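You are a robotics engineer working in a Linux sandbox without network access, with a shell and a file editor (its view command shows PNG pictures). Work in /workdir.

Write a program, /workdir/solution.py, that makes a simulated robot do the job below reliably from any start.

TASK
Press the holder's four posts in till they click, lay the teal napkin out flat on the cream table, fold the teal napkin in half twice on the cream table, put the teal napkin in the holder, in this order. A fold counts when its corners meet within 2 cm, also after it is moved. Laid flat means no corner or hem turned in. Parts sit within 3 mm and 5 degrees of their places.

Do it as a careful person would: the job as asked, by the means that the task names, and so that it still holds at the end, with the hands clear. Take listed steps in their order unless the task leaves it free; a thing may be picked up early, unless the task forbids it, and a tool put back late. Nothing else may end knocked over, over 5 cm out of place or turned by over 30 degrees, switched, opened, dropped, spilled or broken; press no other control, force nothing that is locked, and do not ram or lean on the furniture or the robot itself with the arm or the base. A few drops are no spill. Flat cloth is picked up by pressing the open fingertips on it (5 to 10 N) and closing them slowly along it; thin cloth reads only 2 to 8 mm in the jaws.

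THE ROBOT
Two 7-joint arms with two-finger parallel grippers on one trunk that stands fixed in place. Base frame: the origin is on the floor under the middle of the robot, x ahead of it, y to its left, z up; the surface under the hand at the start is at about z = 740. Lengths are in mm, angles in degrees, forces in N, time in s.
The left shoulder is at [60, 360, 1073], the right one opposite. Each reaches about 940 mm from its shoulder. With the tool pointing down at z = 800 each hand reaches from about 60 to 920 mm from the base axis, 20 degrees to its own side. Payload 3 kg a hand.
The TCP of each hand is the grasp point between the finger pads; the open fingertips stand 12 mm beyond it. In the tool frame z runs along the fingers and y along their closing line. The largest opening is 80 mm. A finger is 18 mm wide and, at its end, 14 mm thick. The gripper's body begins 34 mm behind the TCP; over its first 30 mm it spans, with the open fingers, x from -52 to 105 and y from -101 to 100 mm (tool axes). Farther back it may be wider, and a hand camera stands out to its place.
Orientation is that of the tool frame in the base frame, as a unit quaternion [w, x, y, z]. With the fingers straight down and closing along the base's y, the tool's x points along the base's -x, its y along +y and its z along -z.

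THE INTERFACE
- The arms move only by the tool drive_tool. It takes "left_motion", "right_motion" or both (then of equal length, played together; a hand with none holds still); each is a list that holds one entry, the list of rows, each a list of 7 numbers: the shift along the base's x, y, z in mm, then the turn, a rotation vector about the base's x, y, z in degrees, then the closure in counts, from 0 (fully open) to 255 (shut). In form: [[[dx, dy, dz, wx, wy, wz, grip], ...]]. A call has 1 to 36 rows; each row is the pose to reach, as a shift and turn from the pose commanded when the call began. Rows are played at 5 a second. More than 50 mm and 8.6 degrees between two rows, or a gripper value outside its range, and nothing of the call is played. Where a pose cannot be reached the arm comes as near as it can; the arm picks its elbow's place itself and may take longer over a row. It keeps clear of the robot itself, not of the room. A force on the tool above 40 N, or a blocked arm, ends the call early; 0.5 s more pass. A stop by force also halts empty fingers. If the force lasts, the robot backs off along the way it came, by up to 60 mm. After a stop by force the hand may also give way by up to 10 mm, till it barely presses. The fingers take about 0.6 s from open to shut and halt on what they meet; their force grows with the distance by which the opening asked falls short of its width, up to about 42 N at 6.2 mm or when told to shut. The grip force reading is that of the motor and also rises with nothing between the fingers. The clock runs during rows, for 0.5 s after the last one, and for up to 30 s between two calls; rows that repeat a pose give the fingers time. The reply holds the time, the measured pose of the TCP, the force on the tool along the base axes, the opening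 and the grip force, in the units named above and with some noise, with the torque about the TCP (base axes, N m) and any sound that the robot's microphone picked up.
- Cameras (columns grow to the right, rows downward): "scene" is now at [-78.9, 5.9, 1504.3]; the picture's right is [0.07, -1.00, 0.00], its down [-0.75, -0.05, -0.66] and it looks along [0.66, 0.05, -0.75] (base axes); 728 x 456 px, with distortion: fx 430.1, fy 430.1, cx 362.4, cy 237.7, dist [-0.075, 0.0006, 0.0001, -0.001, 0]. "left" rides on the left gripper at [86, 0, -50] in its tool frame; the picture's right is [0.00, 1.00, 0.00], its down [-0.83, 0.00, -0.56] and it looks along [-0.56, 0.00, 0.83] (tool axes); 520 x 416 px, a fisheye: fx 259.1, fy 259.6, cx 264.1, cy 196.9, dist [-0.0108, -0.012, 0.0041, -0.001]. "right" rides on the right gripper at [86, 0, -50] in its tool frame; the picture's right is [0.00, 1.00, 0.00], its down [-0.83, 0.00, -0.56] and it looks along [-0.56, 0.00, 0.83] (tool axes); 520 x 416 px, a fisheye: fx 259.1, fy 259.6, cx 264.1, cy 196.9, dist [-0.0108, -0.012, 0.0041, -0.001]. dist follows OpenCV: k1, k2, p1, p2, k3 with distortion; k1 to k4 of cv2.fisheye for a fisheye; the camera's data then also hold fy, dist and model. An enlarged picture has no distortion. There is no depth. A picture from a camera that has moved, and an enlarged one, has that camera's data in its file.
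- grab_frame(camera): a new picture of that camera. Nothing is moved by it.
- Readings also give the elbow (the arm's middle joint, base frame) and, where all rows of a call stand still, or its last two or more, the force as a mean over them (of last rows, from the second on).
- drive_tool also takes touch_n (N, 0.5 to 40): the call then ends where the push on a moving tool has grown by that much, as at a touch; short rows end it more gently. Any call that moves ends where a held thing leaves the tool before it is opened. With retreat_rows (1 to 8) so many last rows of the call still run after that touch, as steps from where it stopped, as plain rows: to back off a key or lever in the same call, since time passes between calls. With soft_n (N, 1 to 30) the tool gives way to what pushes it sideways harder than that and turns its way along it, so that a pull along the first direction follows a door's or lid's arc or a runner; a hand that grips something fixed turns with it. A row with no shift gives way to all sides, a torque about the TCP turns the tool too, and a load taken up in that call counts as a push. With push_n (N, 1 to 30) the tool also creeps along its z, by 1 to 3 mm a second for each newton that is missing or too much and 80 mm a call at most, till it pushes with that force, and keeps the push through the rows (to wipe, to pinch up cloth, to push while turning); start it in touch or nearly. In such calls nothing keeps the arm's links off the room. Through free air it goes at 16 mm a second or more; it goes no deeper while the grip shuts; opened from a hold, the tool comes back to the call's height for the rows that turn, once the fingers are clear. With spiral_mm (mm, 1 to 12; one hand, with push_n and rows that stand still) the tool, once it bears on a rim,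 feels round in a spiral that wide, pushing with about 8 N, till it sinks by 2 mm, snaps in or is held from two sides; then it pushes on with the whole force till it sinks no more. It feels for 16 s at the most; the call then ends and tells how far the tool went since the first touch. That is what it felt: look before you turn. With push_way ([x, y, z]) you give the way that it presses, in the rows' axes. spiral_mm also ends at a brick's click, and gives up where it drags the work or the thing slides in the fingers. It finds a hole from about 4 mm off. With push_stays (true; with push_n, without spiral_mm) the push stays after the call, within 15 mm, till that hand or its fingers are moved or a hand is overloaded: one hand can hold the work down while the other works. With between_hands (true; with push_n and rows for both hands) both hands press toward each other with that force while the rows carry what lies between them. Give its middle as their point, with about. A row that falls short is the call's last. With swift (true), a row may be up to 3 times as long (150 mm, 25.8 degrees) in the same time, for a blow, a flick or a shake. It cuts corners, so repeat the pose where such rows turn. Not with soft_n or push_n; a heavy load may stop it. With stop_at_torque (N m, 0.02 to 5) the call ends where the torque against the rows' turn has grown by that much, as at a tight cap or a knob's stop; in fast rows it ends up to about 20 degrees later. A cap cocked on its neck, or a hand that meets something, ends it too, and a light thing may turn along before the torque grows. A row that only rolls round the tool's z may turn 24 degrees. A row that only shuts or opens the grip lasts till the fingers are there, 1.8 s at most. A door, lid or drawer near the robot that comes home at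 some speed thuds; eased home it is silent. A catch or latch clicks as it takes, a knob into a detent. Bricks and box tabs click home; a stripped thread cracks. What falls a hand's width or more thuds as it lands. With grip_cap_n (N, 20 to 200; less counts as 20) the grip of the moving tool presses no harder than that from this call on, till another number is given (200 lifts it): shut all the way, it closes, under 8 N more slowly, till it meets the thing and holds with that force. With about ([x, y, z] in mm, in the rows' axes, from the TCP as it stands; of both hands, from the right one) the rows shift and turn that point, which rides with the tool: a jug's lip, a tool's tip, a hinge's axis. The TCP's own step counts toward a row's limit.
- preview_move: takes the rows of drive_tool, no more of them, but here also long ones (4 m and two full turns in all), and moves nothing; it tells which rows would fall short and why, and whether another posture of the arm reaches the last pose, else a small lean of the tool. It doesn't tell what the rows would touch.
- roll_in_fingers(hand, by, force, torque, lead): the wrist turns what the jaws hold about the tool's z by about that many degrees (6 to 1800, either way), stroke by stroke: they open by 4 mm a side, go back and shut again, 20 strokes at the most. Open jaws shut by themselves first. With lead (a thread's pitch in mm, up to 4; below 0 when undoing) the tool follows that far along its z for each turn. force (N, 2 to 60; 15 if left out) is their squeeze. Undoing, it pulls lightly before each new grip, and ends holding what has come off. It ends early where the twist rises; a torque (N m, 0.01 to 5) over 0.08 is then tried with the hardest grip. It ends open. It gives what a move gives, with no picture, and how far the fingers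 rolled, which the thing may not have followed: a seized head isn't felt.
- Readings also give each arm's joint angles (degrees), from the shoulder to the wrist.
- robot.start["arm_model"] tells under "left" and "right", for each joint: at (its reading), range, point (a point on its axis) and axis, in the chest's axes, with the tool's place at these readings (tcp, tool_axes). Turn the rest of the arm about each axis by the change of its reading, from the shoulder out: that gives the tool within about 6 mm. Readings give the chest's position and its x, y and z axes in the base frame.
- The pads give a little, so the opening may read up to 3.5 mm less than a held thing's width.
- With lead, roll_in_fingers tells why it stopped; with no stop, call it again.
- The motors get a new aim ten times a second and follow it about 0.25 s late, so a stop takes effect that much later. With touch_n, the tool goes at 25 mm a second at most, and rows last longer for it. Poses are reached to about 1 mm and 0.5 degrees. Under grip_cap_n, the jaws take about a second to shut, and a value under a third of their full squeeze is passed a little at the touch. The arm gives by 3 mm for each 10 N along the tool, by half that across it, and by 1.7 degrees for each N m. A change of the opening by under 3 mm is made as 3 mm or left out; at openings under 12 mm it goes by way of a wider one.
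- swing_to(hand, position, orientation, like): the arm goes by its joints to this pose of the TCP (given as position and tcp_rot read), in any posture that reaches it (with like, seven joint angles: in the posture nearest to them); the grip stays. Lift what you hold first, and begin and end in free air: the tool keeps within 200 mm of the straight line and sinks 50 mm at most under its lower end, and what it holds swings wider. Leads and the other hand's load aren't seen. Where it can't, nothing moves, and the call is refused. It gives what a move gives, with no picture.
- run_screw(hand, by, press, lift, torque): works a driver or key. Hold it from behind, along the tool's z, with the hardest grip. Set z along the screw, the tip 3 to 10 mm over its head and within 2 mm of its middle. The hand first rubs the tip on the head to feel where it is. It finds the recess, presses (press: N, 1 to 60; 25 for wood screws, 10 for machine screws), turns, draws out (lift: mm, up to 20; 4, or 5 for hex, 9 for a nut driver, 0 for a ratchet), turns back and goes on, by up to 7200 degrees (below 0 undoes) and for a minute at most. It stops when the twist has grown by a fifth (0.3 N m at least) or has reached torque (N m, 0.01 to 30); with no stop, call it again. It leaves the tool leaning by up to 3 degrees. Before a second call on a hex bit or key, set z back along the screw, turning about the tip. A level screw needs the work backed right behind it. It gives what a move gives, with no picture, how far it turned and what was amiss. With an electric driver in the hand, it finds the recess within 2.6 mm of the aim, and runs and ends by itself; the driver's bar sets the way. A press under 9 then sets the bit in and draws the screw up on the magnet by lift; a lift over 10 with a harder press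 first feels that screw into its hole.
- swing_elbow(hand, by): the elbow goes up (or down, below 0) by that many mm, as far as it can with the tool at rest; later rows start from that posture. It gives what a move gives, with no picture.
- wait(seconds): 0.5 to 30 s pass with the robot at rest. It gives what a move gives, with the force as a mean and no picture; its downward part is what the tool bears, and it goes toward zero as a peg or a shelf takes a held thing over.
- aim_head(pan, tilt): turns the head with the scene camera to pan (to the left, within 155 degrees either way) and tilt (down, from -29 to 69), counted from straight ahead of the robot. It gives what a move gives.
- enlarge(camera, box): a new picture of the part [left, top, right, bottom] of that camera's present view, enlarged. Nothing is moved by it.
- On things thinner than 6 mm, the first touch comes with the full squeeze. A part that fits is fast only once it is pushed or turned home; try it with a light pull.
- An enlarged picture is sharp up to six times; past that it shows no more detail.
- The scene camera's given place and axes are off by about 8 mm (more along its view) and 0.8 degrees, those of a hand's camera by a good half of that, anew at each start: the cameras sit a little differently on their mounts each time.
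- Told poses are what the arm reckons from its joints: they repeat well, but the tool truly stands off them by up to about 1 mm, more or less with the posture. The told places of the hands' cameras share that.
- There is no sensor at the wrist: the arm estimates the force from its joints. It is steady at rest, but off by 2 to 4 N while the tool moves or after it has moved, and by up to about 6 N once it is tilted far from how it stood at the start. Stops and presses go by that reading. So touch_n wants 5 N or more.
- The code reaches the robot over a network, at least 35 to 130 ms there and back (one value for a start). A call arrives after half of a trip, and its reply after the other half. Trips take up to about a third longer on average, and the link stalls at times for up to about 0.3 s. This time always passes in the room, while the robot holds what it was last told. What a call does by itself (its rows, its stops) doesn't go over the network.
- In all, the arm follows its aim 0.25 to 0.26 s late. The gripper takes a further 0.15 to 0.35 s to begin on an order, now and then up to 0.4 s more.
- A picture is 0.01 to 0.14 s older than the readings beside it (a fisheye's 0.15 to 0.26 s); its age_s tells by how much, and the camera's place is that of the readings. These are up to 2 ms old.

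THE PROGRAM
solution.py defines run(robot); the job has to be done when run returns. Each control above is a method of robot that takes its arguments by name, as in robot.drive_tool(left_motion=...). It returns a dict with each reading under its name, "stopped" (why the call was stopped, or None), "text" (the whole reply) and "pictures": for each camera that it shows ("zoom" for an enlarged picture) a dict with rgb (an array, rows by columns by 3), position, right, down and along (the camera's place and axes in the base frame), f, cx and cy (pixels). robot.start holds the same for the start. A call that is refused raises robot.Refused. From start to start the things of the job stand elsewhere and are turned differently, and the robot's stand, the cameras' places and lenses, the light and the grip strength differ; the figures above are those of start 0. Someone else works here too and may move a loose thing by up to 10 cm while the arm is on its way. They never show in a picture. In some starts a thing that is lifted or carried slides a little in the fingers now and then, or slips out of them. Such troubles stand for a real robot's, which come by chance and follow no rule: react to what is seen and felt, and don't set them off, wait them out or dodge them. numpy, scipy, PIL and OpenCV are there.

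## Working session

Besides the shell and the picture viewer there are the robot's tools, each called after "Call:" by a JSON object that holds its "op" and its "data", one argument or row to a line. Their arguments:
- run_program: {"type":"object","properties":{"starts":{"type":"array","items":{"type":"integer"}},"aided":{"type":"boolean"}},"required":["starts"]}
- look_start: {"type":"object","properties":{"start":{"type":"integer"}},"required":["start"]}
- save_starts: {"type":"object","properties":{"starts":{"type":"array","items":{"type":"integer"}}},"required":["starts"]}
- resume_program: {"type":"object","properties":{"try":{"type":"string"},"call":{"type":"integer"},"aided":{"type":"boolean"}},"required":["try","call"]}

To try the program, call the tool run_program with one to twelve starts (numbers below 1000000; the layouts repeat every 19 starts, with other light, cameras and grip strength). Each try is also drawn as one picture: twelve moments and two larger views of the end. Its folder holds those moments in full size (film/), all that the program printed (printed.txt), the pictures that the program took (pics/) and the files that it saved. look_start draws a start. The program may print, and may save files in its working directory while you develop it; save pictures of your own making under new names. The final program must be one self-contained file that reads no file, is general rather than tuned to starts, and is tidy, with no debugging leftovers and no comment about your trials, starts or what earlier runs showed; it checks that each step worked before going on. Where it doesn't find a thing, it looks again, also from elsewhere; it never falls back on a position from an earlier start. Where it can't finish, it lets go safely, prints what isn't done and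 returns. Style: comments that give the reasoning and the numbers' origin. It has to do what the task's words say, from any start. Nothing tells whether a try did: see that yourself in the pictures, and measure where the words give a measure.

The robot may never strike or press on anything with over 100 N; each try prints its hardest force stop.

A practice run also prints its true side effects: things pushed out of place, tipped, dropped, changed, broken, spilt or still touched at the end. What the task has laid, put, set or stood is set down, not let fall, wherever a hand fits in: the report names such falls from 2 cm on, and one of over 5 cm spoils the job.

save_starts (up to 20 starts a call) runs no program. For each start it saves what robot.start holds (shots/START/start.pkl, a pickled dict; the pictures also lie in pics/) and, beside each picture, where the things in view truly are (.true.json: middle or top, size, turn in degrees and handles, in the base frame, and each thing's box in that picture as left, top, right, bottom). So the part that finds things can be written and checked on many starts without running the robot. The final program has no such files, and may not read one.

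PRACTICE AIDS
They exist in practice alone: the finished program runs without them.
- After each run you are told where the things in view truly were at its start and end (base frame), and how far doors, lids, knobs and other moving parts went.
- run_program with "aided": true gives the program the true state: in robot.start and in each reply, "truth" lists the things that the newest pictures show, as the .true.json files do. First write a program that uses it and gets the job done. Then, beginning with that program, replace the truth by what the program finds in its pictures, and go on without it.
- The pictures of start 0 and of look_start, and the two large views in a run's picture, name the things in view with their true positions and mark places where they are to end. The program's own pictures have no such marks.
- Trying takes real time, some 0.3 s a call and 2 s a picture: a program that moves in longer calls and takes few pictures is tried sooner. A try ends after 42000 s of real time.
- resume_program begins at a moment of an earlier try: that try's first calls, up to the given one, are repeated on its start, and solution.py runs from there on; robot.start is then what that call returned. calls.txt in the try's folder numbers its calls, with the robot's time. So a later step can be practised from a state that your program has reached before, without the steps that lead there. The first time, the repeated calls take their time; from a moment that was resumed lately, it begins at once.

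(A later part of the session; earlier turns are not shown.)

```bash
cd /workdir && cat src/zcom.py src/z39.py src/zdev.py; cat /tmp/ed.py; cat src/lg.sh; cat src/build.py
```

```text
def tc(n,cam='left'):
    n.rig.look(cam); C=corners(n.rig)
    if C is None: n.rig.look('scene'); C=corners(n.rig)
    return C
def kp(n,tag):
    for h in n.hands.pinches: keep(n.room,tag,n.rig.look(h),h); SAVED[-1]['poses']={k:(p.p,p.yaw,p.lean) for k,p in n.hands.poses().items()}
    return corners(n.rig)
def rel(n,C,hand,angle):
    F=np.array([at(heading(angle),0),at(heading(angle+90),0),UP]); return [(F@(c-n.rig.pose(hand).p)).astype(int).tolist() for c in C]
def strip_pairs(C):
    k=int(np.argmin(C[:,1])); d=np.linalg.norm(C-C[k],axis=1); s=np.argsort(d)
    return list(s[2:]),list(s[:2])
def spread4(tag,C,angle):
    F=np.array([at(heading(angle),0),at(heading(angle+90),0),UP]); log('ERR',tag,((C-C.mean(0))@F.T).round().astype(int).tolist(),'max',round(max(dist(p,q) for p in C for q in C)))
def tc(n,cam='left'):
    n.rig.look(cam); C=corners(n.rig)
    if C is None: n.rig.look('scene'); C=corners(n.rig)
    return C
def kp(n,tag):
    for h in n.hands.pinches: keep(n.room,tag,n.rig.look(h),h); SAVED[-1]['poses']={k:(p.p,p.yaw,p.lean) for k,p in n.hands.poses().items()}
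    return corners(n.rig)
def rel(n,C,hand,angle):
    F=np.array([at(heading(angle),0),at(heading(angle+90),0),UP]); return [(F@(c-n.rig.pose(hand).p)).astype(int).tolist() for c in C]
def strip_pairs(C):
    k=int(np.argmin(C[:,1])); d=np.linalg.norm(C-C[k],axis=1); s=np.argsort(d)
    return list(s[2:]),list(s[:2])
def spread4(tag,C,angle):
    F=np.array([at(heading(angle),0),at(heading(angle+90),0),UP]); log('ERR',tag,((C-C.mean(0))@F.T).round().astype(int).tolist(),'max',round(max(dist(p,q) for p in C for q in C)))
def arc(hold,hem,angle,way,L,foot,degs,less=10):
    c=(L+foot)/2; R=c-foot-less
    return [hold.poses(hem+way*(c+R*math.cos(a))*heading(angle),TOUCH_Z+R*math.sin(a)+4,angle) for a in np.radians(degs)]
def s_way(hold,hem,angle,way,L,foot):
    ahead=way*heading(angle); c=(L+foot)/2
    for lead in (170,140,110,80,50)[3*(angle<-20):]:
        start=hem-lead*ahead
        if start[0]>NEAREST_X and hold.poses(start,TOUCH_Z+L+35,angle): break
    marks=[(-lead,L+10),(15,L-55),(c+8,L-c-8)]
    return hold.lift_way(start,TOUCH_Z+L+35,angle)+[hold.poses(hem+s*ahead,TOUCH_Z+z,angle) for s,z in marks]+arc(hold,hem,angle,way,L,foot,[102,119,135,150,165],28)
def errs(tag,C,pairs,angle):
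    F=np.array([at(heading(angle),0),at(heading(angle+90),0),UP])
    log('ERR',tag,pairs,[(F@(C[i]-C[j])).round().astype(int).tolist() for i,j in pairs])
def body_points(pose):
    pts=[np.array(np.meshgrid(*[np.linspace(a,b,k) for a,b,k in zip(low,high,(4,9,3))])).reshape(3,-1).T for low,high in HAND_BOXES]
    return pose.p+np.vstack(pts)@pose.rot.T
def apart(self,poses):
    poses=list(poses)
    return all(np.linalg.norm(own-np.clip(own,low,high),axis=1).min()>8 for a,b in itertools.permutations(poses,2) for own in [(body_points(a)-b.p)@b.rot] for low,high in HAND_BOXES)
Hands.apart=apart
def fold1(n,hem,angle,foot=5.,inset=4.,iron=4,over=8.,rim=3.,shear=3.,turn=0.4,shallow=0.):
    H,rig=n.hands,n.rig; C=tc(n,'scene')[:,:2]; s=np.argsort(C[:,0]); N=[int(k) for k in sorted(s[:2],key=lambda k:-C[k,1])]; Fa=[int(k) for k in sorted(s[2:],key=lambda k:-C[k,1])]
    a=unit(C[N[0]]-C[N[1]]); ah=-left_of(a); jaws=44.; L=374-inset
    sg=1 if N[0]%2==0 else -1
    P={h:Pinch(C[k]+inset*ah-SIDE[h]*(jaws/2+foot)*a,angle_of(ah),jaws,-SIDE[h]*jaws/2*a) for h,k in zip(HANDS,N)}
    route=lambda hold:s_way(hold,hem,angle,1,L,inset)
    poses=H.plan(P,route); log('FOLD1',N,Fa,shear,turn,'t',rig.now['time_s'])
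    if poses is None or not H.hover(P,poses): log('no plan',poses); return None
    kp(n,'fhover')
    if not pinch(H,poses,shallow): H.let_go(); return None
    kp(n,'held'); H.carry(route(Hold(H.poses()))[:5],180); H.draw_taut(Hold(H.poses()).gap+40,3.)
    H.carry(route(Hold(H.poses()))[5:-3],140); hold=Hold(H.poses())
    for tag,degs in (('arc',[140,152,164]),('over',None)):
        C=kp(n,tag); A,B=C[Fa][:,:2]; a=unit(A-B); ah=-left_of(a); new=(A+B)/2+sg*shear*a; an=angle_of(ah)+sg*turn
        log(' ',tag,'corr',np.array([(new-hem)@ah,(new-hem)@a]).round(),round(angle_of(ah),1),'gap',round(hold.gap)); hem=new
        if degs: H.carry(arc(hold,hem,an,1,L,inset+rim,degs),120)
    mid=hem+(inset+rim)*ah
    H.carry([hold.poses(mid+2*ah,TOUCH_Z+30,an),hold.poses(mid,TOUCH_Z+8+shallow,an)],50)
    pairs=list(zip(N,Fa)); errs('down',kp(n,'down'),pairs,angle)
    sw={h:SIDE[h]*(jaws+over)/2*a for h in HANDS}
    H.press(iron,HANDS); H.work_jaws(jaws+over,sw,8,push_n=iron,push_way=STRAIGHT_DOWN); H.shift(40*UP,speed=60); H.shift(60*UP)
    errs('after',kp(n,'after'),pairs,angle)
    return pairs
def pinch(H,poses,shallow=0.,lean=np.zeros(2)):
    push=max(p.push for p in H.pinches.values()); poses={h:Pose(p.p,p.yaw,p.lean+lean) for h,p in poses.items()}
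    H.descend({h:p.moved(10*UP) for h,p in poses.items()}); t0=[np.array(H.rig.now[h+'_ft_torque']) for h in poses]; H.press(push,poses)
    off=[H.rig.pose(h).p-poses[h].p for h in poses]; f=[H.rig.force(h)[2] for h in poses]; tq=[(np.array(H.rig.now[h+'_ft_torque'])-t).round(2).tolist() for h,t in zip(poses,t0)]
    H.work_jaws(0.,{h:H.pinches[h].sweep for h in poses},8,push_n=push,push_way=STRAIGHT_DOWN); w=[H.rig.width(h) for h in poses]
    if shallow:
        H.rig.set_jaws(list(poses),13.); H.shift((shallow+2)*UP,poses,speed=40,rest=1); log('  up',[H.rig.pose(h).p[2]-TOUCH_Z for h in poses]); H.rig.set_jaws(list(poses),0.,rows=2)
    H.shift(15*UP,poses,speed=60)
    log('  pinch',*poses.values(),'off',*off,'F',np.array(f),'tq',tq,'w',w,[H.rig.width(h) for h in poses],'t',H.rig.now['time_s'])
    return all(map(H.holds,poses))
def lever(H,h,t0,u):
    t=np.array(H.rig.now[h+'_ft_torque'])-t0[h]; return round(float(-1000*t[:2]@left_of(u)/max(H.rig.force(h)[2],1)))
def rake(H,poses,U,step,jaws,push):
    rig=H.rig; roll=lambda s:math.degrees(step/(s+14))
    lean=lambda h,p,r:Pose(p.p,p.yaw,poses[h].lean+r*U[h])
    H.descend({h:lean(h,p.moved(10*UP),roll(jaws)) for h,p in poses.items()}); t0={h:np.array(rig.now[h+'_ft_torque']) for h in poses}; H.press(push,poses)
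    log('  press',[(rig.pose(h).p-poses[h].p) for h in poses],[rig.force(h)[2] for h in poses],'lever',[lever(H,h,t0,U[h]) for h in poses])
    ts=np.r_[np.linspace(0,1,11)[1:],1,1]
    rig.play({h:[(lean(h,p.moved(at(t*jaws/2*U[h],0)),roll(max((1-t)*jaws,12))),(1-t)*jaws) for t in ts] for h,p in H.poses().items()},push_n=push,push_way=STRAIGHT_DOWN)
    w=[rig.width(h) for h in poses]; log('  shut',w,[rig.force(h) for h in poses],'lever',[lever(H,h,t0,U[h]) for h in poses])
    rig.go({h:lean(h,p.moved(30*UP),0) for h,p in H.poses().items()},speed=60); log('  up',[rig.width(h) for h in poses])
def end_pinches(o,tip,u,ui,clear,push=9):
    v=left_of(u)*np.sign((o.middle-tip)@left_of(u)); oh='right' if left_of(u)@v>0 else 'left'; jaws=ui+clear
    W=np.max((o.points[np.abs((o.points-tip)@u-35)<15]-tip)@v); log(' W',W)
    return oh,{h:Pinch(tip+(13 if h==oh else W-10)*v+(jaws/2-clear)*u,angle_of(v),jaws,jaws/2*u,push=push,tilts=(10,0)) for h in HANDS}
def outward(P,H,route):
    return H.plan(P,lambda hold:all(hold.splays[h]*SIDE[h]<=0 for h in HANDS) and route(hold))
def release(n,out,jaws,iron=5,roll=0.):
    H=n.hands
    if iron: H.rig.go({h:Pose(p.p,p.yaw,p.lean+roll*out) for h,p in H.poses().items()}); H.press(iron,HANDS); spread4('press',kp(n,'press'),0)
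    H.work_jaws(jaws,dict.fromkeys(HANDS,jaws/2*out),8,**(dict(push_n=iron,push_way=STRAIGHT_DOWN) if iron else {})); spread4('open',kp(n,'open'),0); H.shift(40*UP,speed=60); H.shift(60*UP)
def fold2(n,hem,angle=0.,way=1,ui=46.,roll=1.4):
    H,rig=n.hands,n.rig; o=n.see('s1'); C=tc(n,'scene'); k=int(np.argmin(C[:,0])); s=np.argsort(np.linalg.norm(C-C[k],axis=1)).tolist(); held,free=s[:2],s[2:]
    u=unit((C[free].mean(0)-C[held].mean(0))[:2]); tip=C[held][:,:2].mean(0)
    oh,P=end_pinches(o,tip,u,ui,6.); foot=ui-9; L=374-ui
    route=lambda hold:s_way(hold,hem,angle,way,L,foot)
    poses=outward(P,H,route); log('FOLD2 held',held,poses,'t',rig.now['time_s'])
    if poses is None or not H.hover(P,poses): log('no plan',H.poses(HANDS),{h:H.stances(h,p) for h,p in P.items()}); return None
    kp(n,'fhover'); log(' before',rel(n,C,oh,angle_of(u))); rake(H,poses,dict.fromkeys(HANDS,u),roll,ui+6,15); ok=all(map(H.holds,HANDS)); C=kp(n,'held'); log(' held',rel(n,C,oh,angle_of(u)))
    if not ok or C[held][:,2].min()<756: H.let_go(); return None
    hold=Hold(H.poses()); path=route(hold); H.carry(path[:5],150,rest=4); log(' hang',round(hold.gap),[rig.width(h) for h in HANDS],rel(n,kp(n,'hang'),oh,angle))
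    H.carry(path[5:-3],140); a=heading(angle); side=-SIDE[oh]*left_of(a)
    for tag,degs in (('arc',[140,152,164]),('over',None)):
        C=kp(n,tag); new=C[free][:,:2].mean(0)+(hold.gap/2+13)*side; log(' ',tag,'corr',(new-hem).round(),rel(n,C,oh,angle)); hem=new
        if degs: H.carry(arc(hold,hem,angle,way,L,foot,degs),120)
    mid=hem+way*foot*a
    H.carry([hold.poses(mid+way*2*a,TOUCH_Z+32,angle),hold.poses(mid,TOUCH_Z+14,angle)],50)
    spread4('down',kp(n,'down'),angle); release(n,-way*a,ui+10); spread4('after',kp(n,'after'),angle)
    return n.see('fold')
def load(n,o,end,angle=0.,ui=60.,roll=2.6):
    H,rig=n.hands,n.rig; C=tc(n,'scene'); tip=C[:,:2].mean(0); u=o.side(0)[0]; tip=tip+((C[:,:2]-tip)@u).min()*u
    oh,P=end_pinches(o,tip,u,ui,6.,10)
    route=lambda hold:sum(n.lay_way(hold,end,angle,187-ui,183-ui,-1),[])
    poses=outward(P,H,route); log('LOAD',poses,'t',rig.now['time_s'])
    if poses is None or not H.hover(P,poses): log('no plan',H.poses(HANDS),{h:H.stances(h,p) for h,p in P.items()}); return None
    kp(n,'fhover'); log(' before',rel(n,C,oh,angle_of(u))); rake(H,poses,dict.fromkeys(HANDS,u),roll,ui+6,15); ok=all(map(H.holds,HANDS)); C=kp(n,'held'); log(' held',rel(n,C,oh,angle_of(u)))
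    if not ok or C[:,2].min()<756: H.let_go(); return None
    path=route(Hold(H.poses())); H.carry(path[:5],150,rest=4); log(' hang',[rig.width(h) for h in HANDS],rel(n,kp(n,'hang'),oh,angle))
    H.carry(path[5:-2]+[{h:p.moved(6*UP) for h,p in s.items()} for s in path[-2:]],110); spread4('down',kp(n,'down'),angle); release(n,-heading(angle),ui+10,0); spread4('after',kp(n,'after'),angle)
    return n.see('fold')
def run(robot):
    room=Room(robot); restore(room); room.in_block=[1,2,3]; n=Napkin(room); rig=room.rig; n.see('s0')
    ok=fold1(n,np.array([600.,155.]),-60.)
    o=ok and fold2(n,np.array([500.,100.]))
    if o: load(n,o,np.array([560.,80.]))
SAVED=[]
def nap(rig):
    t=rig.now.get('truth') or []; t=t['things'] if isinstance(t,dict) else t
    return next((x for x in t if x['name']=='teal napkin'),None)
def corners(rig):
    n=nap(rig); return None if n is None else np.array(n['own_corners'])
def keep(room,tag,v,camera='scene'):
    SAVED.append(dict(tag=tag,camera=camera,picture=v.picture,mount=room.rig.mount[camera],cream=room.cream[camera],truth=nap(room.rig),table=room.table,holder=room.holder,block=room.block))
    pickle.dump(SAVED,open('seen.pkl','wb'))
def dump_state(room):
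    pickle.dump(dict(mount=room.rig.mount,cream=room.cream,table=room.table,holder=room.holder,block=room.block,home=room.home,lane=room.lane,seated=room.seated),open('state.pkl','wb'))
def restore(room):
    import base64
    s=pickle.loads(base64.b64decode(STATE)); room.rig.mount.update(s.pop('mount')); room.__dict__.update(s); dump_state(room)
def told(rig):
    n=nap(rig)
    if n is None: return ''
    C=np.array(n['own_corners']); d=lambda i,j: round(dist(C[i],C[j]))
    return f"| open {n['lies_open']} top {n['top_z']:.0f} hems {d(0,1)} {d(1,2)} {d(2,3)} {d(3,0)} diag {d(0,2)} {d(1,3)} z {C[:,2].astype(int)}"
def centring(rig,poses,ahead,offset):
    C=corners(rig)
    if C is None: return ''
    C=C[:,:2]; s=C@ahead; lo,hi=C[s<s.mean()],C[s>=s.mean()]; a=left_of(ahead); out=[]
    for h,p in poses.items():
        f=lambda S: np.interp(p.p[:2]@a,*zip(*sorted((c@a,c@ahead) for c in S))) if np.ptp(S@a)>100 else (S@ahead).mean()
        out.append(round(float(p.p[:2]@ahead-(f(lo)+f(hi))/2),1))
    return out,'border ok' if (C[0]-C.mean(0))@offset>0 else 'BORDER WRONG'
HOLDERS=np.array([[604, -82], [653, -169], [452, -187], [489, -148], [570, -197], [602, -277], [557, -118], [490, -12], [662, -166], [627, -216], [660, -147], [669, -214], [530, -87], [694, -195], [519, -75], [468, -175], [546, -122], [789, -148], [729, -228]])
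def K(room): return int(np.argmin(np.linalg.norm(HOLDERS-room.home[:2],axis=1)))
def corner_truth(rig,view,place):
    C=corners(rig)
    if C is None: return ''
    k=int(np.argmin(np.linalg.norm(C[:,:2]-place,axis=1))); out=unit(C[k,:2]-C[:,:2].mean(0))
    return f"c{k} out {(C[k,:2]-place)@out:.0f} z {C[k,2]-740:.0f}"
def sub(path, old, new, cnt=1):
    t=open(path).read()
    assert t.count(old)>=1, (path, old[:60])
    open(path,'w').write(t.replace(old,new) if cnt==0 else t.replace(old,new,cnt))
def between(path, a, b, new):
    t=open(path).read(); i=t.index(a); j=t.index(b,i) if b else len(t)
    open(path,'w').write(t[:i]+new+t[j:])
A,B,C,D,E_,F,G=['/workdir/src/%s.py'%n for n in('a_core','b_vision','c_room','d_posts','e_shape','f_cloth','g_napkin')]
#!/bin/bash
# usage: lg.sh RUNDIR [sed range | -N for tail] [width] [extra grep -v]
f() { grep -v "ELBOW\|   holder \[\|mounts\|   block \[\|   post \[\|as was asked\|   bar \|   lying \[${4:+\|$4}" $1/log.txt | sed 's/; the commanded pose.*{/ {/; s/stopped in //; s/ lean \[ *-\?0\.[0-9]* *-\?0\.[0-9]* *\]//g; s/np.float64//g; s/array//g; s/\.0\b//g; s/  */ /g' | cut -c1-${3:-150}; }
if [[ $2 == -* ]]; then f "$@" | tail $2; else f "$@" | sed -n "${2:-1,40}p"; fi
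import sys,glob,re
# usage: build.py main_file [final]
parts=sorted(glob.glob('/workdir/src/[a-y]_*.py'))+[f'/workdir/src/{sys.argv[1]}']
final='final' in sys.argv
if not final: parts.insert(-1,'/workdir/src/zdev.py')
out=[]
for p in parts:
    t=open(p).read()
    if final:
        t=re.sub(r'(?ms)^[ ]*# DEV<\n.*?^[ ]*# DEV>\n','',t)
        t=''.join(l for l in t.splitlines(True) if '# DEV' not in l)
    out.append(t.strip('\n')+'\n')
st=[a[6:] for a in sys.argv if a.startswith('state=')]
if st:
    import base64; out.append('STATE=%r\n'%base64.b64encode(open(f'/workdir/runs/{st[0]}/state.pkl','rb').read()))
src='\n\n'.join(out)
src=re.sub(r'\n{4,}','\n\n\n',src)
compile(src,'solution.py','exec')
open('/workdir/solution.py','w').write(src)
print(len(src.splitlines()),'lines')
```

```bash
cd /workdir && cat src/d_posts.py
```

```text
# ---- Step 1: the posts ----

POST_HOLD = 41.0    # the TCP above a held post's foot: the post's top stays 6 mm under the palm
STRAIGHT_DOWN = [0.0, 0.0, -1.0]
SIGHT = 45.0        # with a held post's foot so high over a hole, the camera sees the hole past it
PECK = 4.0          # aiming so far under a rim presses on it with 13 N, as the arm gives 3 mm for 10 N
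ENTERED = 3.2       # a foot that sinks so far is past the bevel of 2 mm; the catch is 10 mm down
# A hole takes a foot within 1 mm. Places to try, along and across the hand; a post can only swivel along it.
PECKS = ((-1.5, 0), (1.5, 0), (0, 1.3), (0, -1.3), (-3, 0), (3, 0))
LOOSE_SEEN = 0.5    # where no post is known to be: true ones score from 0.6, edges of other things under 0.5


class Posts:
    """Takes the posts from their block and presses them into the holder."""

    def __init__(self, room):
        self.room, self.rig = room, room.rig
        room.in_block = [0, 1, 2, 3] * 2    # each seat is tried twice
        self.loose = False                  # whether a post is out of the block and in no hand
        self.stood = None                   # where that post was stood, if it was
        self.fumbles = 0                    # how often a lying post has not been got hold of
        self.uncovered = False              # whether the napkin has been moved away for the present post
        self.chance = np.random.default_rng(0)
        self.clicks = 0                     # the clicks heard before the present post
        self.offset = None                  # the TCP from a hole as seen, with the held post in it (hand's axes)

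    def pose_over(self, hand, place, z, tilt=0.0, spare=0.0):
        """The pose that has a held post's foot at that place and height, or None."""
        return self.room.pose_at(hand, at(place, z + POST_HOLD), tilts=(tilt,), spare=spare)

    def lift(self, hand):
        self.rig.go({hand: self.rig.pose(hand).moved(22 * UP)}, speed=50)
        self.rig.go({hand: self.rig.pose(hand).at_height(TRAVEL_Z)})

    def crosswise(self, hand, pose):
        """That pose turned a quarter round the vertical, or None if the hand has no room for it."""
        return self.room.pose_at(hand, pose.p, pose.yaw, (90, -90), (pose.tilt,))

    def regrip_crosswise(self, hand, pose):
        """Lets go of the standing post and shuts on it from a quarter turn away, which centres it both ways."""
        pose = self.crosswise(hand, pose) or pose
        self.rig.set_jaws([hand], POST_JAWS, rows=3)
        self.rig.go({hand: pose}, speed=60, rest=1)
        self.room.settle(hand, pose)
        self.rig.set_jaws([hand], 0.0, rows=3)

    def sight_hole(self, hand, pose):
        """Where the hand's camera puts the hole under that pose, or None."""
        self.room.travel(hand, pose.at_height(HOLDER_Z + POST_HOLD + SIGHT), rest=2)
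        return find_hole(self.room.look(hand), pose.p[:2], 14.0)

    def doubt_seats(self):
        """Has the seats that were thought to be empty tried once more."""
        self.room.in_block += [k for k in range(4) if k not in self.room.in_block]

    def take_from_block(self):
        """Takes the farthest post with the left hand, which may tilt for those close to its shoulder."""
        if not self.room.in_block:      # one has been knocked out of it
            self.loose = True
            return None
        if not (self.room.sight_block() or self.uncover() and self.room.sight_block()):
            raise Trouble("the posts' block could not be made out")
        places = placed(SEATS, self.room.block)
        seat = max(self.room.in_block, key=lambda k: dist(places[k], SHOULDER["left"][:2]))
        # Within 55 degrees of crosswise, the fingers pass between the neighbours.
        pose = self.room.pose_at("left", at(places[seat], POST_FOOT_Z + POST_HOLD), wrap(self.room.block[2], 180),
                                 range(-55, 56, 5), (0, -10, -20, -30))
        if pose is None:
            raise Trouble("a post in the block is out of reach")
        self.room.in_block.remove(seat)
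        if not self.room.grip_post("left", pose, POST_FOOT_Z):
            if self.uncover(placed(SEATS, self.room.block), 40.0):
                self.doubt_seats()
            return None
        self.room.in_block = [k for k in self.room.in_block if k != seat]
        # The seat is a hole at the holder's height, and this is where the hand stands with the post in it.
        # Measuring that takes out both the camera's error and the post's place in the jaws.
        pose = self.rig.pose("left")
        self.rig.go({"left": pose.moved(22 * UP)}, speed=50)
        hole = self.sight_hole("left", pose)
        self.offset = None if hole is None else placed(pose.p[:2] - hole, (0, 0, -pose.yaw))
        log("  seat offset", self.offset)  # DEV
        return "left"

    def take_upright(self, place, foot_z, hole):
        """Takes a post that stands free, if it can with a hand that reaches the hole."""
        for hand in sorted(HANDS, key=lambda h: not self.reached_by(h, hole)):
            pose = self.room.pose_at(hand, at(place, foot_z + POST_HOLD + 1), tilts=(0, 15, -20))
            if pose is not None:
                self.room.park([OTHER[hand]])
                if not self.room.grip_post(hand, pose, foot_z):
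                    return None
                if foot_z == self.room.level_at(place):
                    self.regrip_crosswise(hand, self.rig.pose(hand))
                self.lift(hand)
                return hand
        return None

    def lying_grips(self, post, level, offsets, turns, tilts, jaws):
        """(hand, pose) of the clear grips on a lying post, the plainest first.

        Offsets are along and across the post, turns count from its direction; some chance varies a second try.
        """
        grips = []
        for hand, offset, turn, tilt in itertools.product(HANDS, offsets, turns, tilts):
            place = at(placed(offset, post), level + dip(tilt) + 1.5)
            middle = bearing(hand, place) + np.mean(ROLL_RANGE[hand])
            pose = tilted(place, middle + wrap(post[2] + turn - middle), tilt)
            if self.room.clear(hand, pose, jaws) and reaches(hand, pose.at_height(TRAVEL_Z)):
                cost = abs(wrap(turn, 90)) + abs(tilt) + 0.5 * np.linalg.norm(offset) - min(self.room.leeway(pose, jaws), 10)
                grips.append((cost + 10 * self.fumbles * self.chance.random(), hand, pose))
        return [grip[1:] for grip in sorted(grips, key=lambda grip: grip[0])]

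    def grip_lying(self, hand, pose, jaws, width):
        """Comes straight down to that pose and shuts the jaws; True if they then read that width."""
        self.room.park([OTHER[hand]])
        self.room.travel(hand, pose.at_height(TRAVEL_Z), opening=jaws)
        self.rig.go({hand: pose.at_height(HOLDER_Z + 85)}, speed=100)     # the fingers are still over any post
        self.room.settle(hand, pose.at_height(HOLDER_Z + 85))
        self.rig.go({hand: pose}, touch_n=8)
        if self.rig.pose(hand).p[2] < pose.p[2] + 4:
            self.rig.set_jaws([hand], 0.0, rows=3)
        log("  lying grip", hand, pose, self.rig.pose(hand), self.rig.width(hand))  # DEV
        if abs(self.rig.width(hand) - width) < 4.0:
            return True
        self.fumbles += 1
        self.rig.set_jaws([hand], jaws, rows=3)
        self.rig.go({hand: self.rig.pose(hand).at_height(TRAVEL_Z)}, speed=150)
        return False

    def free_lying(self, post, level):
        """Lays a post that lies hemmed in on open table, or else slides the holder away from it."""
        room, tilts = self.room, (0, 12, -15, -28, -40)
        spot = room.open_spot(90.0)
        # Across it anywhere; or, where it lies along a rim, from end to end.
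        for offsets, turns, jaws, width in (
                ([(0, 0), (-12, 0), (12, 0), (-24, 0), (24, 0)], (0, 25, -25, 180, 155, -155), POST_JAWS, 2 * POST_RADIUS),
                ([(0, 0), (0, 5.5), (0, -5.5)], (90, -90), FULL_OPEN, POST_LENGTH)):
            for hand, pose in self.lying_grips(post, level, offsets, turns, tilts, jaws):
                down = room.pose_at(hand, at(spot, pose.p[2] - level + TABLE_Z + 1), pose.yaw, tilts=(pose.tilt,))
                if down is None:
                    continue
                if self.grip_lying(hand, pose, jaws, width):
                    self.lift(hand)
                    room.travel(hand, down.moved(30 * UP))
                    self.rig.go({hand: down}, touch_n=7)
                    self.rig.set_jaws([hand], jaws, rows=6)
                    self.rig.go({hand: self.rig.pose(hand).at_height(TRAVEL_Z)}, speed=100)
                return
        self.fumbles += 1
        if room.seated and level == TABLE_Z:
            room.slide_holder(room.holder + at(60 * unit(room.holder[:2] - post[:2]), 0), 20, 20)

    def take_lying(self, post, level):
        """One hand takes a lying post by its foot and offers the ball to the other, which is returned."""
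        # The ball must point away from the camera, where the hand's body is short.
        grips = self.lying_grips(post, level, [(12.0 - POST_LENGTH / 2, 0.0)], range(-30, 31, 10), (0, 12, -15, -28), POST_JAWS)
        if not grips or self.fumbles % 3 == 2:
            self.fumbles += bool(grips)
            return self.free_lying(post, level)
        giver, pose = grips[0]
        taker = OTHER[giver]
        if not self.grip_lying(giver, pose, POST_JAWS, 2 * POST_RADIUS):
            return None
        self.lift(giver)
        # Each hand leans by 45 degrees, and their jaws cross, so that the second pair sets the post straight.
        toward = np.array([0.0, -SIDE[giver]])
        offer = tilted(at((self.room.table[0] - 100, 0.0), 930.0), angle_of(toward), pose.tilt + 45)
        if not self.room.travel(giver, Pose(offer.p, offer.yaw, pose.tilt * toward)):
            return giver
        self.rig.go({giver: offer}, rest=1)
        self.room.settle(giver, offer)
        along, under = unit(at(toward, 1)), unit(at(toward, -1))
        take = Pose(offer.p + (pose.p[2] - level - POST_RADIUS) * under + (POST_HOLD + 5 - 12) * along, 0.0, -45 * toward)
        self.rig.go({taker: take.moved(90 * along)}, opening=POST_JAWS)
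        self.room.settle(taker, take.moved(90 * along))
        self.rig.go({taker: take}, speed=60, rest=1)
        self.room.settle(taker, take)
        self.rig.set_jaws([taker], 0.0, rows=3)
        log("  handover", offer, take, self.rig.pose(taker), self.rig.width(giver), self.rig.width(taker), self.rig.force(taker))  # DEV
        holder = taker if self.room.holds_post(taker) else giver
        self.rig.set_jaws([OTHER[holder]], POST_JAWS)
        self.rig.go({giver: offer.moved(-70 * along), taker: take.moved(70 * along)})
        self.rig.go({h: Pose(self.rig.pose(h).p + [0, 80 * SIDE[h], 0], self.rig.pose(h).yaw) for h in HANDS})
        self.room.park([OTHER[holder]])
        return holder

    def views_of_table(self):
        """The head's view, and then the hands' views behind what hides things from it."""
        table = self.room.table
        self.room.park()
        yield "scene", self.room.look_closely(placed(rectangle(*TABLE_SIZE), table))
        for hand in HANDS:
            for spot in ((120, 300), (120, 60), (-150, 250)):
                self.room.park([OTHER[hand]])
                place = within_reach(hand, placed(spot * np.array([1, SIDE[hand]]), table), 720.0)
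                pose = self.room.pose_at(hand, at(place, 1000.0), tilts=(0, -20))
                if pose is not None and self.room.travel(hand, pose, rest=1):
                    yield hand, self.room.look(hand)

    def examine(self, view, bar):
        """A close look at a patch of beech: (score, lying or not, pose or place, height of what bears it), or None."""
        room = self.room
        # Seen from its side, a lying post shows which end is the ball, and an upright one shows as such.
        hand = min(HANDS, key=lambda h: abs(dist(bar[:2], SHOULDER[h][:2]) - 550))
        side = bearing(hand, bar) + wrap(bar[2] + 90 - bearing(hand, bar), 180)
        pose = room.pose_at(hand, at(within_reach(hand, bar, 760.0), HOLDER_Z + 120), side, tilts=(0, -20))
        room.park([OTHER[hand]])
        if pose is None or not room.travel(hand, pose, rest=1):
            return None
        close, cream, holes, fits = room.look(hand), room.cream[hand], placed(HOLES, room.holder), []
        for level in (TABLE_Z, HOLDER_Z):
            middle = view.on_level(view.project(at(bar, TABLE_Z + 12)), level + POST_RADIUS)[0]
            post, score = find_lying_post(close, cream, np.r_[middle, bar[2]], level)
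            if room.level_at(post) == level:
                fits.append((score, True, post, level))
            for z in (level,) if level == TABLE_Z else (level, level - 10):     # on the holder or in a hole
                place, score = find_upright_post(close, cream, middle + 25 * unit(view.eye[:2] - middle), z, 24.0)
                nearest = min(range(4), key=lambda k: dist(place, holes[k]))
                if dist(place, holes[nearest]) < 25 and nearest in room.seated:
                    continue
                if room.level_at(place) == level and (dist(place, holes[nearest]) < 5) == (z < level):
                    fits.append((score, False, place, z))
        log("  examine", bar, fits, devtruth(self.rig, "beech post"))  # DEV
        return max(fits, key=lambda fit: fit[0], default=None)

    def seek(self):
        """The post that is neither in the block nor in the holder, as `examine` gives it; or None."""
        room = self.room
        stake = [at(p, z) for p in rectangle(16, 16) for z in (HOLDER_Z, POST_FOOT_Z + POST_LENGTH + 2)]
        known = [stake + at(placed(HOLES[k], room.holder), 0) for k in room.seated]
        known += [stake + at(placed(SEATS[k], room.block), 0) for k in set(room.in_block)]
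        known += [np.array([at(p, z) for p in placed(rectangle(*BLOCK_SIZE), room.block) for z in (TABLE_Z, BLOCK_Z)])]
        for camera, view in self.views_of_table():
            for _ in range(2):
                bar = find_beech_bar(view, room.cream[camera], room.table, known)
                if bar is None:
                    break
                if self.uncover([bar[:2]], 0.0):
                    return self.seek()
                found = self.examine(view, bar)
                if found and found[0] > LOOSE_SEEN:
                    return found
                known.append(np.array([at(p, TABLE_Z + 12) for p in placed(rectangle(60, 12), bar)]))
        return self.seek() if self.uncover() else None

    def uncover(self, places=None, margin=0.0):
        """Takes the napkin away if it lies at any of those places, or wherever it lies; once for each post."""
        if self.uncovered:
            return False
        self.room.park()
        outline = Outline(self.room.look_from(HEAD_AIMS[0]), self.room.cream["scene"], self.room.table, TABLE_Z + 10)
        if not outline.found or places is not None and max(map(outline.depth, places)) < -margin:
            return False
        self.uncovered = True
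        Hands(self.room).heap_aside(outline, [] if places is None else places)
        self.rig.wait(4)    # a post may be rolling off it
        self.room.refind_block()
        return True

    def take_loose(self, hole):
        """Takes the post that was stood for the other hand, or seeks one that has fallen or been moved."""
        stood, self.stood, self.offset = self.stood, None, None
        if stood is not None:
            return self.take_upright(stood, TABLE_Z, hole)
        room = self.room
        self.rig.wait(6)    # a fallen post rolls on for some seconds
        room.refind_holder()
        room.refind_block()
        found = self.seek()
        if found is None:   # it is not on the table, so it may have dropped back into its seat
            self.loose = False
            self.doubt_seats()
            return None
        _, lying, post, level = found
        if lying and self.uncover(placed(rectangle(POST_LENGTH, 30.0), post), 10.0):
            return None
        return self.take_lying(post, level) if lying else self.take_upright(post, level, hole)

    def push_down(self, hand, force):
        """Pushes straight down with shut jaws till the hand sinks no more, and returns the TCP's height."""
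        for _ in range(5):
            self.rig.set_jaws([hand], 0.0, rest=4, push_n=force, push_way=STRAIGHT_DOWN)
            log("  push", force, self.rig.pose(hand), self.rig.force(hand), "t", self.rig.now["time_s"])  # DEV
            if self.rig.force(hand)[2] > 0.8 * force:
                break
        return self.rig.pose(hand).p[2]

    def peck(self, hand, pose):
        """Sets the held post down at that pose, lets it sink if it will, and returns the TCP's height.

        Rubbing it along, or pressing for long, would swivel it in the jaws.
        """
        over = pose.moved(3 * UP)
        self.rig.follow({hand: [self.rig.pose(hand).at_height(over.p[2] + PECK), over]}, speed=40, rest=1)
        self.room.settle(hand, over)
        aim = over.p[2]
        for step in (3 + PECK, 2.5, 2.5):
            self.rig.go({hand: self.rig.pose(hand).moved(-step * UP)}, speed=15)
            aim -= step
            if self.rig.pose(hand).p[2] - aim > 0.8 * PECK:
                break
        log("  peck", pose, self.rig.pose(hand).p, self.rig.force(hand), "t", self.rig.now["time_s"])  # DEV
        return self.rig.pose(hand).p[2]

    def bear(self, hand, pose):
        """Lowers the held post onto what it should just touch at that pose, and returns the TCP's height.

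        It feels its way from 30 mm up, since the post may have slid down in the fingers.
        """
        self.rig.go({hand: pose.moved(30 * UP)}, rest=1)
        for _ in range(3):
            if not self.rig.go({hand: pose.moved(5 * UP)}, touch_n=7)["stopped"]:
                break
            level = self.rig.pose(hand).p[2]
            if self.peck(hand, pose.at_height(level)) > level - ENTERED:    # else the touch was a false one
                return self.rig.pose(hand).p[2]
        return self.peck(hand, pose)

    def stand(self, hand):
        """Stands the held post on open table and leaves it."""
        spot = self.room.open_spot(80.0)
        pose = self.pose_over(hand, spot, TABLE_Z, self.rig.pose(hand).tilt) or self.pose_over(hand, spot, TABLE_Z)
        self.room.travel(hand, pose.moved(30 * UP))
        if self.room.holds_post(hand):
            self.bear(hand, pose)
            self.stood = spot
        self.room.let_go_post(hand)

    def aim(self, hand, pose):
        """The pose that has the held post's foot at the mouth of the hole near that pose, or None."""
        for _ in range(2):      # the second look is from straight above it, as at the block
            hole = self.sight_hole(hand, pose)
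            if hole is None:
                return None
            pose = Pose(at(hole, pose.p[2]), pose.yaw, pose.lean)
        offset, turned = self.offset, self.crosswise(hand, pose)
        if offset is None:
            # The camera's error turns with the hand, so a second look from a quarter turn away shows it.
            other = turned and self.sight_hole(hand, turned)
            swing = np.array([placed(np.eye(2), (0, 0, p.yaw)).T for p in (pose, turned or pose)])
            offset = np.zeros(2) if other is None else np.linalg.solve(swing[0] - swing[1], other - hole)
        log("  aim", hand, hole, offset, self.offset is None, [t for t in devtruth(self.rig, "beech post") if t[0][2] > 800], self.rig.pose(hand))  # DEV
        return Pose(at(placed(offset, (*hole, pose.yaw)), pose.p[2]), pose.yaw, pose.lean)

    def set_in(self, hand, pose):
        """Feels for the hole round that pose; True once the foot has gone in."""
        rim = self.bear(hand, pose)
        if rim < pose.p[2] - ENTERED:
            return True
        for spot in PECKS:
            if self.clicked() or not self.room.holds_post(hand):
                break
            if self.peck(hand, Pose(at(placed(spot, (*pose.p[:2], pose.yaw)), rim), pose.yaw, pose.lean)) < rim - ENTERED:
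                return True
        return False

    def clicked(self):
        """Whether a catch has been heard to take since the last post was seated."""
        return self.rig.clicks > self.clicks

    def press_home(self, hand):
        """Presses the post that has entered a hole till it clicks."""
        for _ in range(3):
            if self.clicked() or not self.room.holds_post(hand):
                return
            self.push_down(hand, 12)    # down to the catch
            grip = self.rig.pose(hand)
            if self.clicked():
                return
            # The hard push goes on the ball: in a grip the post would jam, as the arm gives sideways.
            home = Pose(at(grip.p, POST_FOOT_Z + POST_LENGTH + TIP), grip.yaw)
            self.rig.set_jaws([hand], POST_JAWS, rows=3)
            self.rig.follow({hand: [grip.at_height(home.p[2] + 16), home.moved(16 * UP)]}, speed=100)
            self.rig.set_jaws([hand], 0.0)
            self.rig.go({hand: home.moved(-3 * UP)}, touch_n=7)
            if self.rig.pose(hand).p[2] > home.p[2] - 2:    # else there is no post under the fingers
                self.push_down(hand, 30)
            self.rig.go({hand: home.moved(16 * UP)}, speed=100)
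            if not self.clicked():      # it is wedged aslant
                self.rig.set_jaws([hand], POST_JAWS)
                self.rig.go({hand: grip}, touch_n=8)
                self.regrip_crosswise(hand, self.rig.pose(hand))

    def insert(self, hand, hole):
        """Presses the held post into that hole; True once it has clicked."""
        self.clicks = self.rig.clicks
        for _ in range(2):
            pose = self.pose_over(hand, placed(HOLES[hole], self.room.holder), HOLDER_Z, self.rig.pose(hand).tilt)
            if pose is None or not self.room.holds_post(hand):
                return False
            pose = self.aim(hand, pose)
            if pose is None:
                self.room.refind_holder()
                continue
            if self.room.holds_post(hand) and self.set_in(hand, pose):
                self.press_home(hand)
            if self.clicked():
                self.room.let_go_post(hand)
                self.room.seated.add(hole)
                self.fumbles, self.uncovered = 0, False
            else:
                self.lift(hand)
            break
        return self.clicked()

    def reached_by(self, hand, hole, tilt=0.0):
        place = placed(HOLES[hole], self.room.holder)
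        return all(self.pose_over(hand, place, HOLDER_Z + lift, t, spare=5.0) for lift in (0, 60) for t in (0.0, tilt))

    def next_hole(self):
        """An empty hole within reach; if there is none, the holder is drawn nearer."""
        for _ in range(3):
            empty = sorted(set(range(4)) - self.room.seated,
                           key=lambda k: -dist(placed(HOLES[k], self.room.holder), SHOULDER["left"][:2]))
            for hand in HANDS:
                for hole in empty:
                    if self.reached_by(hand, hole):
                        return hole
            # 620 mm from the shoulder, every hole lies within the 765 that a hand reaches upright.
            self.room.slide_holder(np.r_[within_reach("right", self.room.holder, 620.0), self.room.holder[2]], 20, 20)
        raise Trouble("a hole of the holder is out of reach")

    def run(self):
        for _ in range(28):     # a post takes one round, two if it changes hands, more if it slips
            hole = self.next_hole()
            hand = self.take_loose(hole) if self.loose else self.take_from_block()
            if hand is None:
                continue
            self.loose = not (self.reached_by(hand, hole, self.rig.pose(hand).tilt) and self.insert(hand, hole))
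            if len(self.room.seated) == 4:
                self.room.in_block = []
                return
            if self.loose and self.room.holds_post(hand):
                self.stand(hand)
            if not self.loose and hand == "right":
                self.room.park([hand])
        raise Trouble("a post was lost or would not go in")
```

```bash
cd /workdir && ls runs | tail -30; src/lg.sh runs/079* 1,60p 260; cat /tmp/seq.py /tmp/crop.py /tmp/top.py; cat /tmp/off.py
```

```text
055_start4
055_start5
055_start6
055_start7
055_start8
055_start9
056_start11
057_start11
058_start11
059_start11
060_start11
061_start11
062_start11
063_start11
064_start11
065_start11
066_start11
067_start11
068_start11
069_start11
070_start11
071_start11
072_start11
073_start11
074_start11
075_start11
076_start11
077_start11
078_start11
079_start11
import sys,pickle,cv2,numpy as np
# usage: seq.py run tags(comma) cols scale [from..to]  : pictures in order of taking
run,tags,cols,sc=sys.argv[1],sys.argv[2].split(','),int(sys.argv[3]),float(sys.argv[4]); out=[]
for r in run.split(','):
  D=[d for d in pickle.load(open(f'/workdir/runs/{r}/seen.pkl','rb')) if d['tag'] in tags]
  if len(sys.argv)>5:
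    a,b=sys.argv[5].split('..'); D=D[int(a):int(b)+1]
  for d in D:
    im=d['picture']['rgb'][...,::-1]
    if d['camera']!='scene': im=im[:350,40:480]
    im=cv2.resize(im,(int(440*sc),int(350*sc)),interpolation=cv2.INTER_AREA)
    im=np.clip(255*(im/255.)**.6,0,255).astype(np.uint8)
    cv2.putText(im,f"{r.split('start')[1]} {d['tag']} {d['camera'][0]}",(3,13),0,.45,(0,0,255),1); out.append(im)
while len(out)%cols: out.append(out[0]*0)
cv2.imwrite('/workdir/v/a.png',np.vstack([np.hstack(out[k:k+cols]) for k in range(0,len(out),cols)]))
import sys,pickle,cv2,numpy as np
# usage: crop.py cols scale x0,y0,x1,y1 run:tag:cam[:i] ...
cols,sc=int(sys.argv[1]),float(sys.argv[2]); x0,y0,x1,y1=map(int,sys.argv[3].split(',')); out=[]
for a in sys.argv[4:]:
    run,tags,cam,*i=a.split(':')
    for tag in tags.split(','):
        D=[d for d in pickle.load(open(f'/workdir/runs/{run}/seen.pkl','rb')) if d['tag']==tag and d['camera'][0] in cam]
        for d in ([D[int(k)] for k in i[0].split(',')] if i else D):
            im=d['picture']['rgb'][y0:y1,x0:x1,::-1]; im=cv2.resize(im,None,fx=sc,fy=sc,interpolation=cv2.INTER_AREA if sc<1 else cv2.INTER_CUBIC)
            im=np.clip(255*(im/255.)**.6,0,255).astype(np.uint8)
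            cv2.putText(im,f"{run[:3]}.{run.split('start')[1]} {tag} {d['camera'][0]}",(3,13),0,.45,(0,0,255),1); out.append(im)
while len(out)%cols: out.append(out[0]*0)
cv2.imwrite('/workdir/v/a.png',np.vstack([np.hstack(out[k:k+cols]) for k in range(0,len(out),cols)]))
import sys,pickle,cv2,numpy as np
sys.path.insert(0,'/workdir/src')
from dev import load_mod
m=load_mod()
# usage: top.py cols size run:t1,t2.. ; top-down views of the head's looks
cols,S=int(sys.argv[1]),int(sys.argv[2]); out=[]
for a in sys.argv[3:]:
    run,_,sel=a.partition(':')
    D=[d for d in pickle.load(open(f'/workdir/runs/{run}/seen.pkl','rb')) if d['camera']=='scene']
    idx=range(len(D)) if not sel else [i for s in sel.split(',') for i in (range(int(s.split('..')[0]),min(len(D),int(s.split('..')[1])+1)) if '..' in s else [int(s)])]
    for i in idx:
        d=D[i]; v=m.View(d['picture'],d['mount']); o=m.Outline(v,d['cream'],d['table'])
        half=max(130.,min(250.,o.length/2+45))
        ch=m.Chart(o.box[:2],half,2*half/(S-1))
        im=v.sample(ch.grid(742))[...,::-1].copy(); im=np.clip(255*(im/255.)**.7,0,255).astype(np.uint8)
        if d['truth']:
            for k,c in enumerate(d['truth']['own_corners']):
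                cv2.putText(im,str(k),tuple(int(x)+5 for x in ch.cells(v.on_level(v.project(np.array([c],float)),742)[0])),0,.4,(0,0,255),1)
                cv2.circle(im,tuple(int(x) for x in ch.cells(v.on_level(v.project(np.array([c],float)),742)[0])),4,(0,0,255),1)
        for t in o.tips: cv2.circle(im,tuple(int(x) for x in ch.cells(t.place)),2,(0,255,255) if t.true else (255,0,255),-1)
        cv2.putText(im,f"{run.split('start')[1]}:{i} {d['tag']}",(3,13),0,.45,(0,0,0),1); out.append(im[:S,:S])
while len(out)%cols: out.append(out[0]*0)
cv2.imwrite('/workdir/v/a.png',np.vstack([np.hstack(out[k:k+cols]) for k in range(0,len(out),cols)]))
import sys,pickle,numpy as np
sys.path.insert(0,'/workdir/src')
from dev import load_mod
m=load_mod()
def room_for(run):
    s=pickle.load(open(f'/workdir/runs/{run}/state.pkl','rb'))
    r=m.Room.__new__(m.Room); r.__dict__.update(s); r.in_block=[]
    class R:
        def pose(self,h): return m.PARK[h]
        def can_follow(self,w): return True
    r.rig=R(); return rsed: -e expression #1, char 6: extra characters after command
```

```bash
cd /workdir && src/lg.sh runs/079_start11 1,60 300; ls runs/079_start11 runs/079_start11/pics | head -60; cat src/dev.py
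```

```text
SEE s0 [665. 76. 0.] 379 363 fill 0.937 cell 0.74 area 129 C 3 | open 0.97 top 755 hems 369 370 364 352 diag 525 504 z [742 752 741 741] t 350
FOLD1 [1, 2] [0, 3] 3 0.4 t 349.5
 pinch <[479.1 236. 752. ] yaw 0> <[479.9 -80. 752. ] yaw 180> off [0.1 0.1 1.5] [0.5 0.3 2.2] F [7.1 6.4] tq [[-0.05, -0.1, 0.07], [-0.12, 0.12, -0.22]] w [2, 1.8] [2, 1.8] t 369.4
 taut 272 288 [-3.5 1.2] [-2.5 1.1]
 arc corr [ 5. 17.] -61.6 gap 287
 over corr [0. 0.] -61.6 gap 287
ERR down [(1, 0), (2, 3)] [[8, -37, 0], [2, 28, 1]]
ERR after [(1, 0), (2, 3)] [[23, -36, 0], [-7, 8, 0]]
SEE s1 [654. 78. 27.] 381 178 fill 0.912 cell 0 area 62 C 2 | open 0.49 top 764 hems 43 335 10 377 diag 370 342 z [741 741 741 741] t 399
 W 164.25025380341728
FOLD2 held [3, 2] {'left': <[467.2 67.2 752. ] yaw -64>, 'right': <[529.5 -59.6 753.4] yaw 116 lean [-4.4 9. ]>} t 398.6
 before [[353, 25, -149], [318, 0, -149], [-16, 16, -149], [-23, 9, -149]]
 press [([0.4, 0.1, 1.3]), ([0. , 0.4, 1.4])] [(17.3), (14.2)] lever [-17, -11]
 shut [3, 8.8] [([-2.3, -2.6, 15.9]), ([-4.3, -2.7, 15.2])] lever [-12, -5]
 up [3, 8]
 held [[320, 24, -34], [284, 0, -34], [0, 14, -7], [0, 4, -11]]
 hang 141 [3, 3] [[-29, 13, -356], [-2, 31, -326], [-3, 14, -6], [-5, 4, -11]]
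 arc corr [-70. -2.] [[-206, -7, -114], [-183, 29, -117], [-1, 15, -7], [0, 5, -12]]
 over corr [0. 0.] [[-63, -5, -49], [-40, 31, -52], [-1, 15, -7], [0, 5, -12]]
ERR down [[-30, -17, -6], [-6, 20, -8], [18, 3, 10], [18, -7, 5]] max 54
ERR press [[-26, -14, -2], [-2, 21, -2], [14, 1, 4], [14, -9, -1]] max 43
ERR open [[-22, -15, -1], [5, 20, -1], [0, 5, 2], [18, -10, -1]] max 44
ERR after [[-21, -15, -1], [6, 20, -1], [-1, 6, 1], [15, -10, 0]] max 44
SEE fold [529. 98. 89.] 199 186 fill 0.892 cell 0 area 33 C 1 | open 0.27 top 768 hems 44 16 23 36 diag 29 31 z [741 741 743 742] t 450
 W 183.29642735727398
LOAD {'left': <[453.1 171.1 752. ] yaw -91>, 'right': <[449.1 10.8 753.4] yaw 89 lean [ 0.2 10. ]>} t 449.6
 before [[-26, -2, -149], [0, 32, -149], [-7, 18, -147], [9, 3, -148]]
 press [([ 0.9, -0.8, 1.5]), ([ 1.2, 0.5, -0.2])] [(15.2), (14.7)] lever [0, 34]
 stop: row 4 (right hand): the force on the tool passed its limit at 54 N (the readings are from after the {'left': <[462.9 169.4 754.2] yaw -91 lean [2.6 0.1]>, 'right': <[440.8 12.3 753.5] yaw 90 lean [2.8 9.2]>}
 shut [37.5, 41.8] [([ 1.8, -0.3, 2.8]), ([-14.6, -2.1, 5.6])] lever [-55, 108]
 up [2.8, 2]
 held [[-30, -1, -39], [-11, 33, -42], [-1, 22, -12], [0, 3, -18]]
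runs/079_start11:
calls.txt
film
film.png
log.txt
pics
printed.txt
seen.pkl
solution.py
state.pkl

runs/079_start11/pics:
251_zoom.json
251_zoom.png
252_scene.json
252_scene.png
253_zoom.json
253_zoom.png
254_scene.json
254_scene.png
257_left.json
257_left.png
258_right.json
258_right.png
266_left.json
266_left.png
267_right.json
267_right.png
272_left.json
272_left.png
273_right.json
273_right.png
275_left.json
275_left.png
276_right.json
276_right.png
278_left.json
278_left.png
279_right.json
279_right.png
285_left.json
285_left.png
286_right.json
286_right.png
290_scene.json
290_scene.png
291_zoom.json
291_zoom.png
292_scene.json
292_scene.png
295_left.json
295_left.png
296_right.json
296_right.png
302_left.json
302_left.png
303_right.json
303_right.png
306_left.json
306_left.png
import sys,glob,json,pickle,os
sys.path.insert(0,'/workdir/src')
import numpy as np, cv2
def load_mod():
    import types
    m=types.ModuleType('sol')
    src='\n'.join(open(p).read() for p in sorted(glob.glob('/workdir/src/[a-y]_*.py')))
    open('/tmp/sol_dev.py','w').write(src)
    exec(compile(src,'/tmp/sol_dev.py','exec'),m.__dict__); m.log=lambda *a: (print(*a) if os.environ.get('V') else None)
    return m
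def pic(path):
    path=path[:-4] if path.endswith('.png') else path
    p=json.load(open(path+'.json'))
    for k in ('position','right','down','along','dist'):
        if k in p: p[k]=np.array(p[k],float)
    p['rgb']=cv2.imread(path+'.png')[...,::-1].copy(); return p
def sheet(ims,cols,W=None,name='a'):
    out=[]
    for im in ims:
        im=np.asarray(im)
        if im.dtype==bool: im=im.astype(np.uint8)*255
        if im.ndim==2: im=np.dstack([im]*3)
        im=np.clip(im,0,255).astype(np.uint8)
        if W: im=cv2.resize(im,None,fx=W/im.shape[1],fy=W/im.shape[1],interpolation=cv2.INTER_AREA)
        out.append(im)
    H=max(i.shape[0] for i in out); Wd=max(i.shape[1] for i in out)
    o=np.zeros((H*((len(out)+cols-1)//cols),Wd*cols,3),np.uint8)
    for k,im in enumerate(out): o[k//cols*H:k//cols*H+im.shape[0],k%cols*Wd:k%cols*Wd+im.shape[1]]=im
    cv2.imwrite(f'/workdir/v/{name}.png',o[...,::-1])
from layouts import layout, rect
import re
def mounts(d):
    l=[x for x in open(d+'/log.txt') if 'mounts' in x][0]
    return {c:np.array([float(v) for v in re.findall(r'-?[\d.]+',s)]) for c,s in re.findall(r"'(\w+)': array\(\[([^\]]*)\]",l)}
```

```bash
cd /workdir && python3 /tmp/seq.py 079_start11 fhover,held,hang,arc,over,down,press,open,after 6 0.7; cp v/a.png v/b.png; python3 /tmp/top.py 4 380 079_start11
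```

```text
(no output)
```

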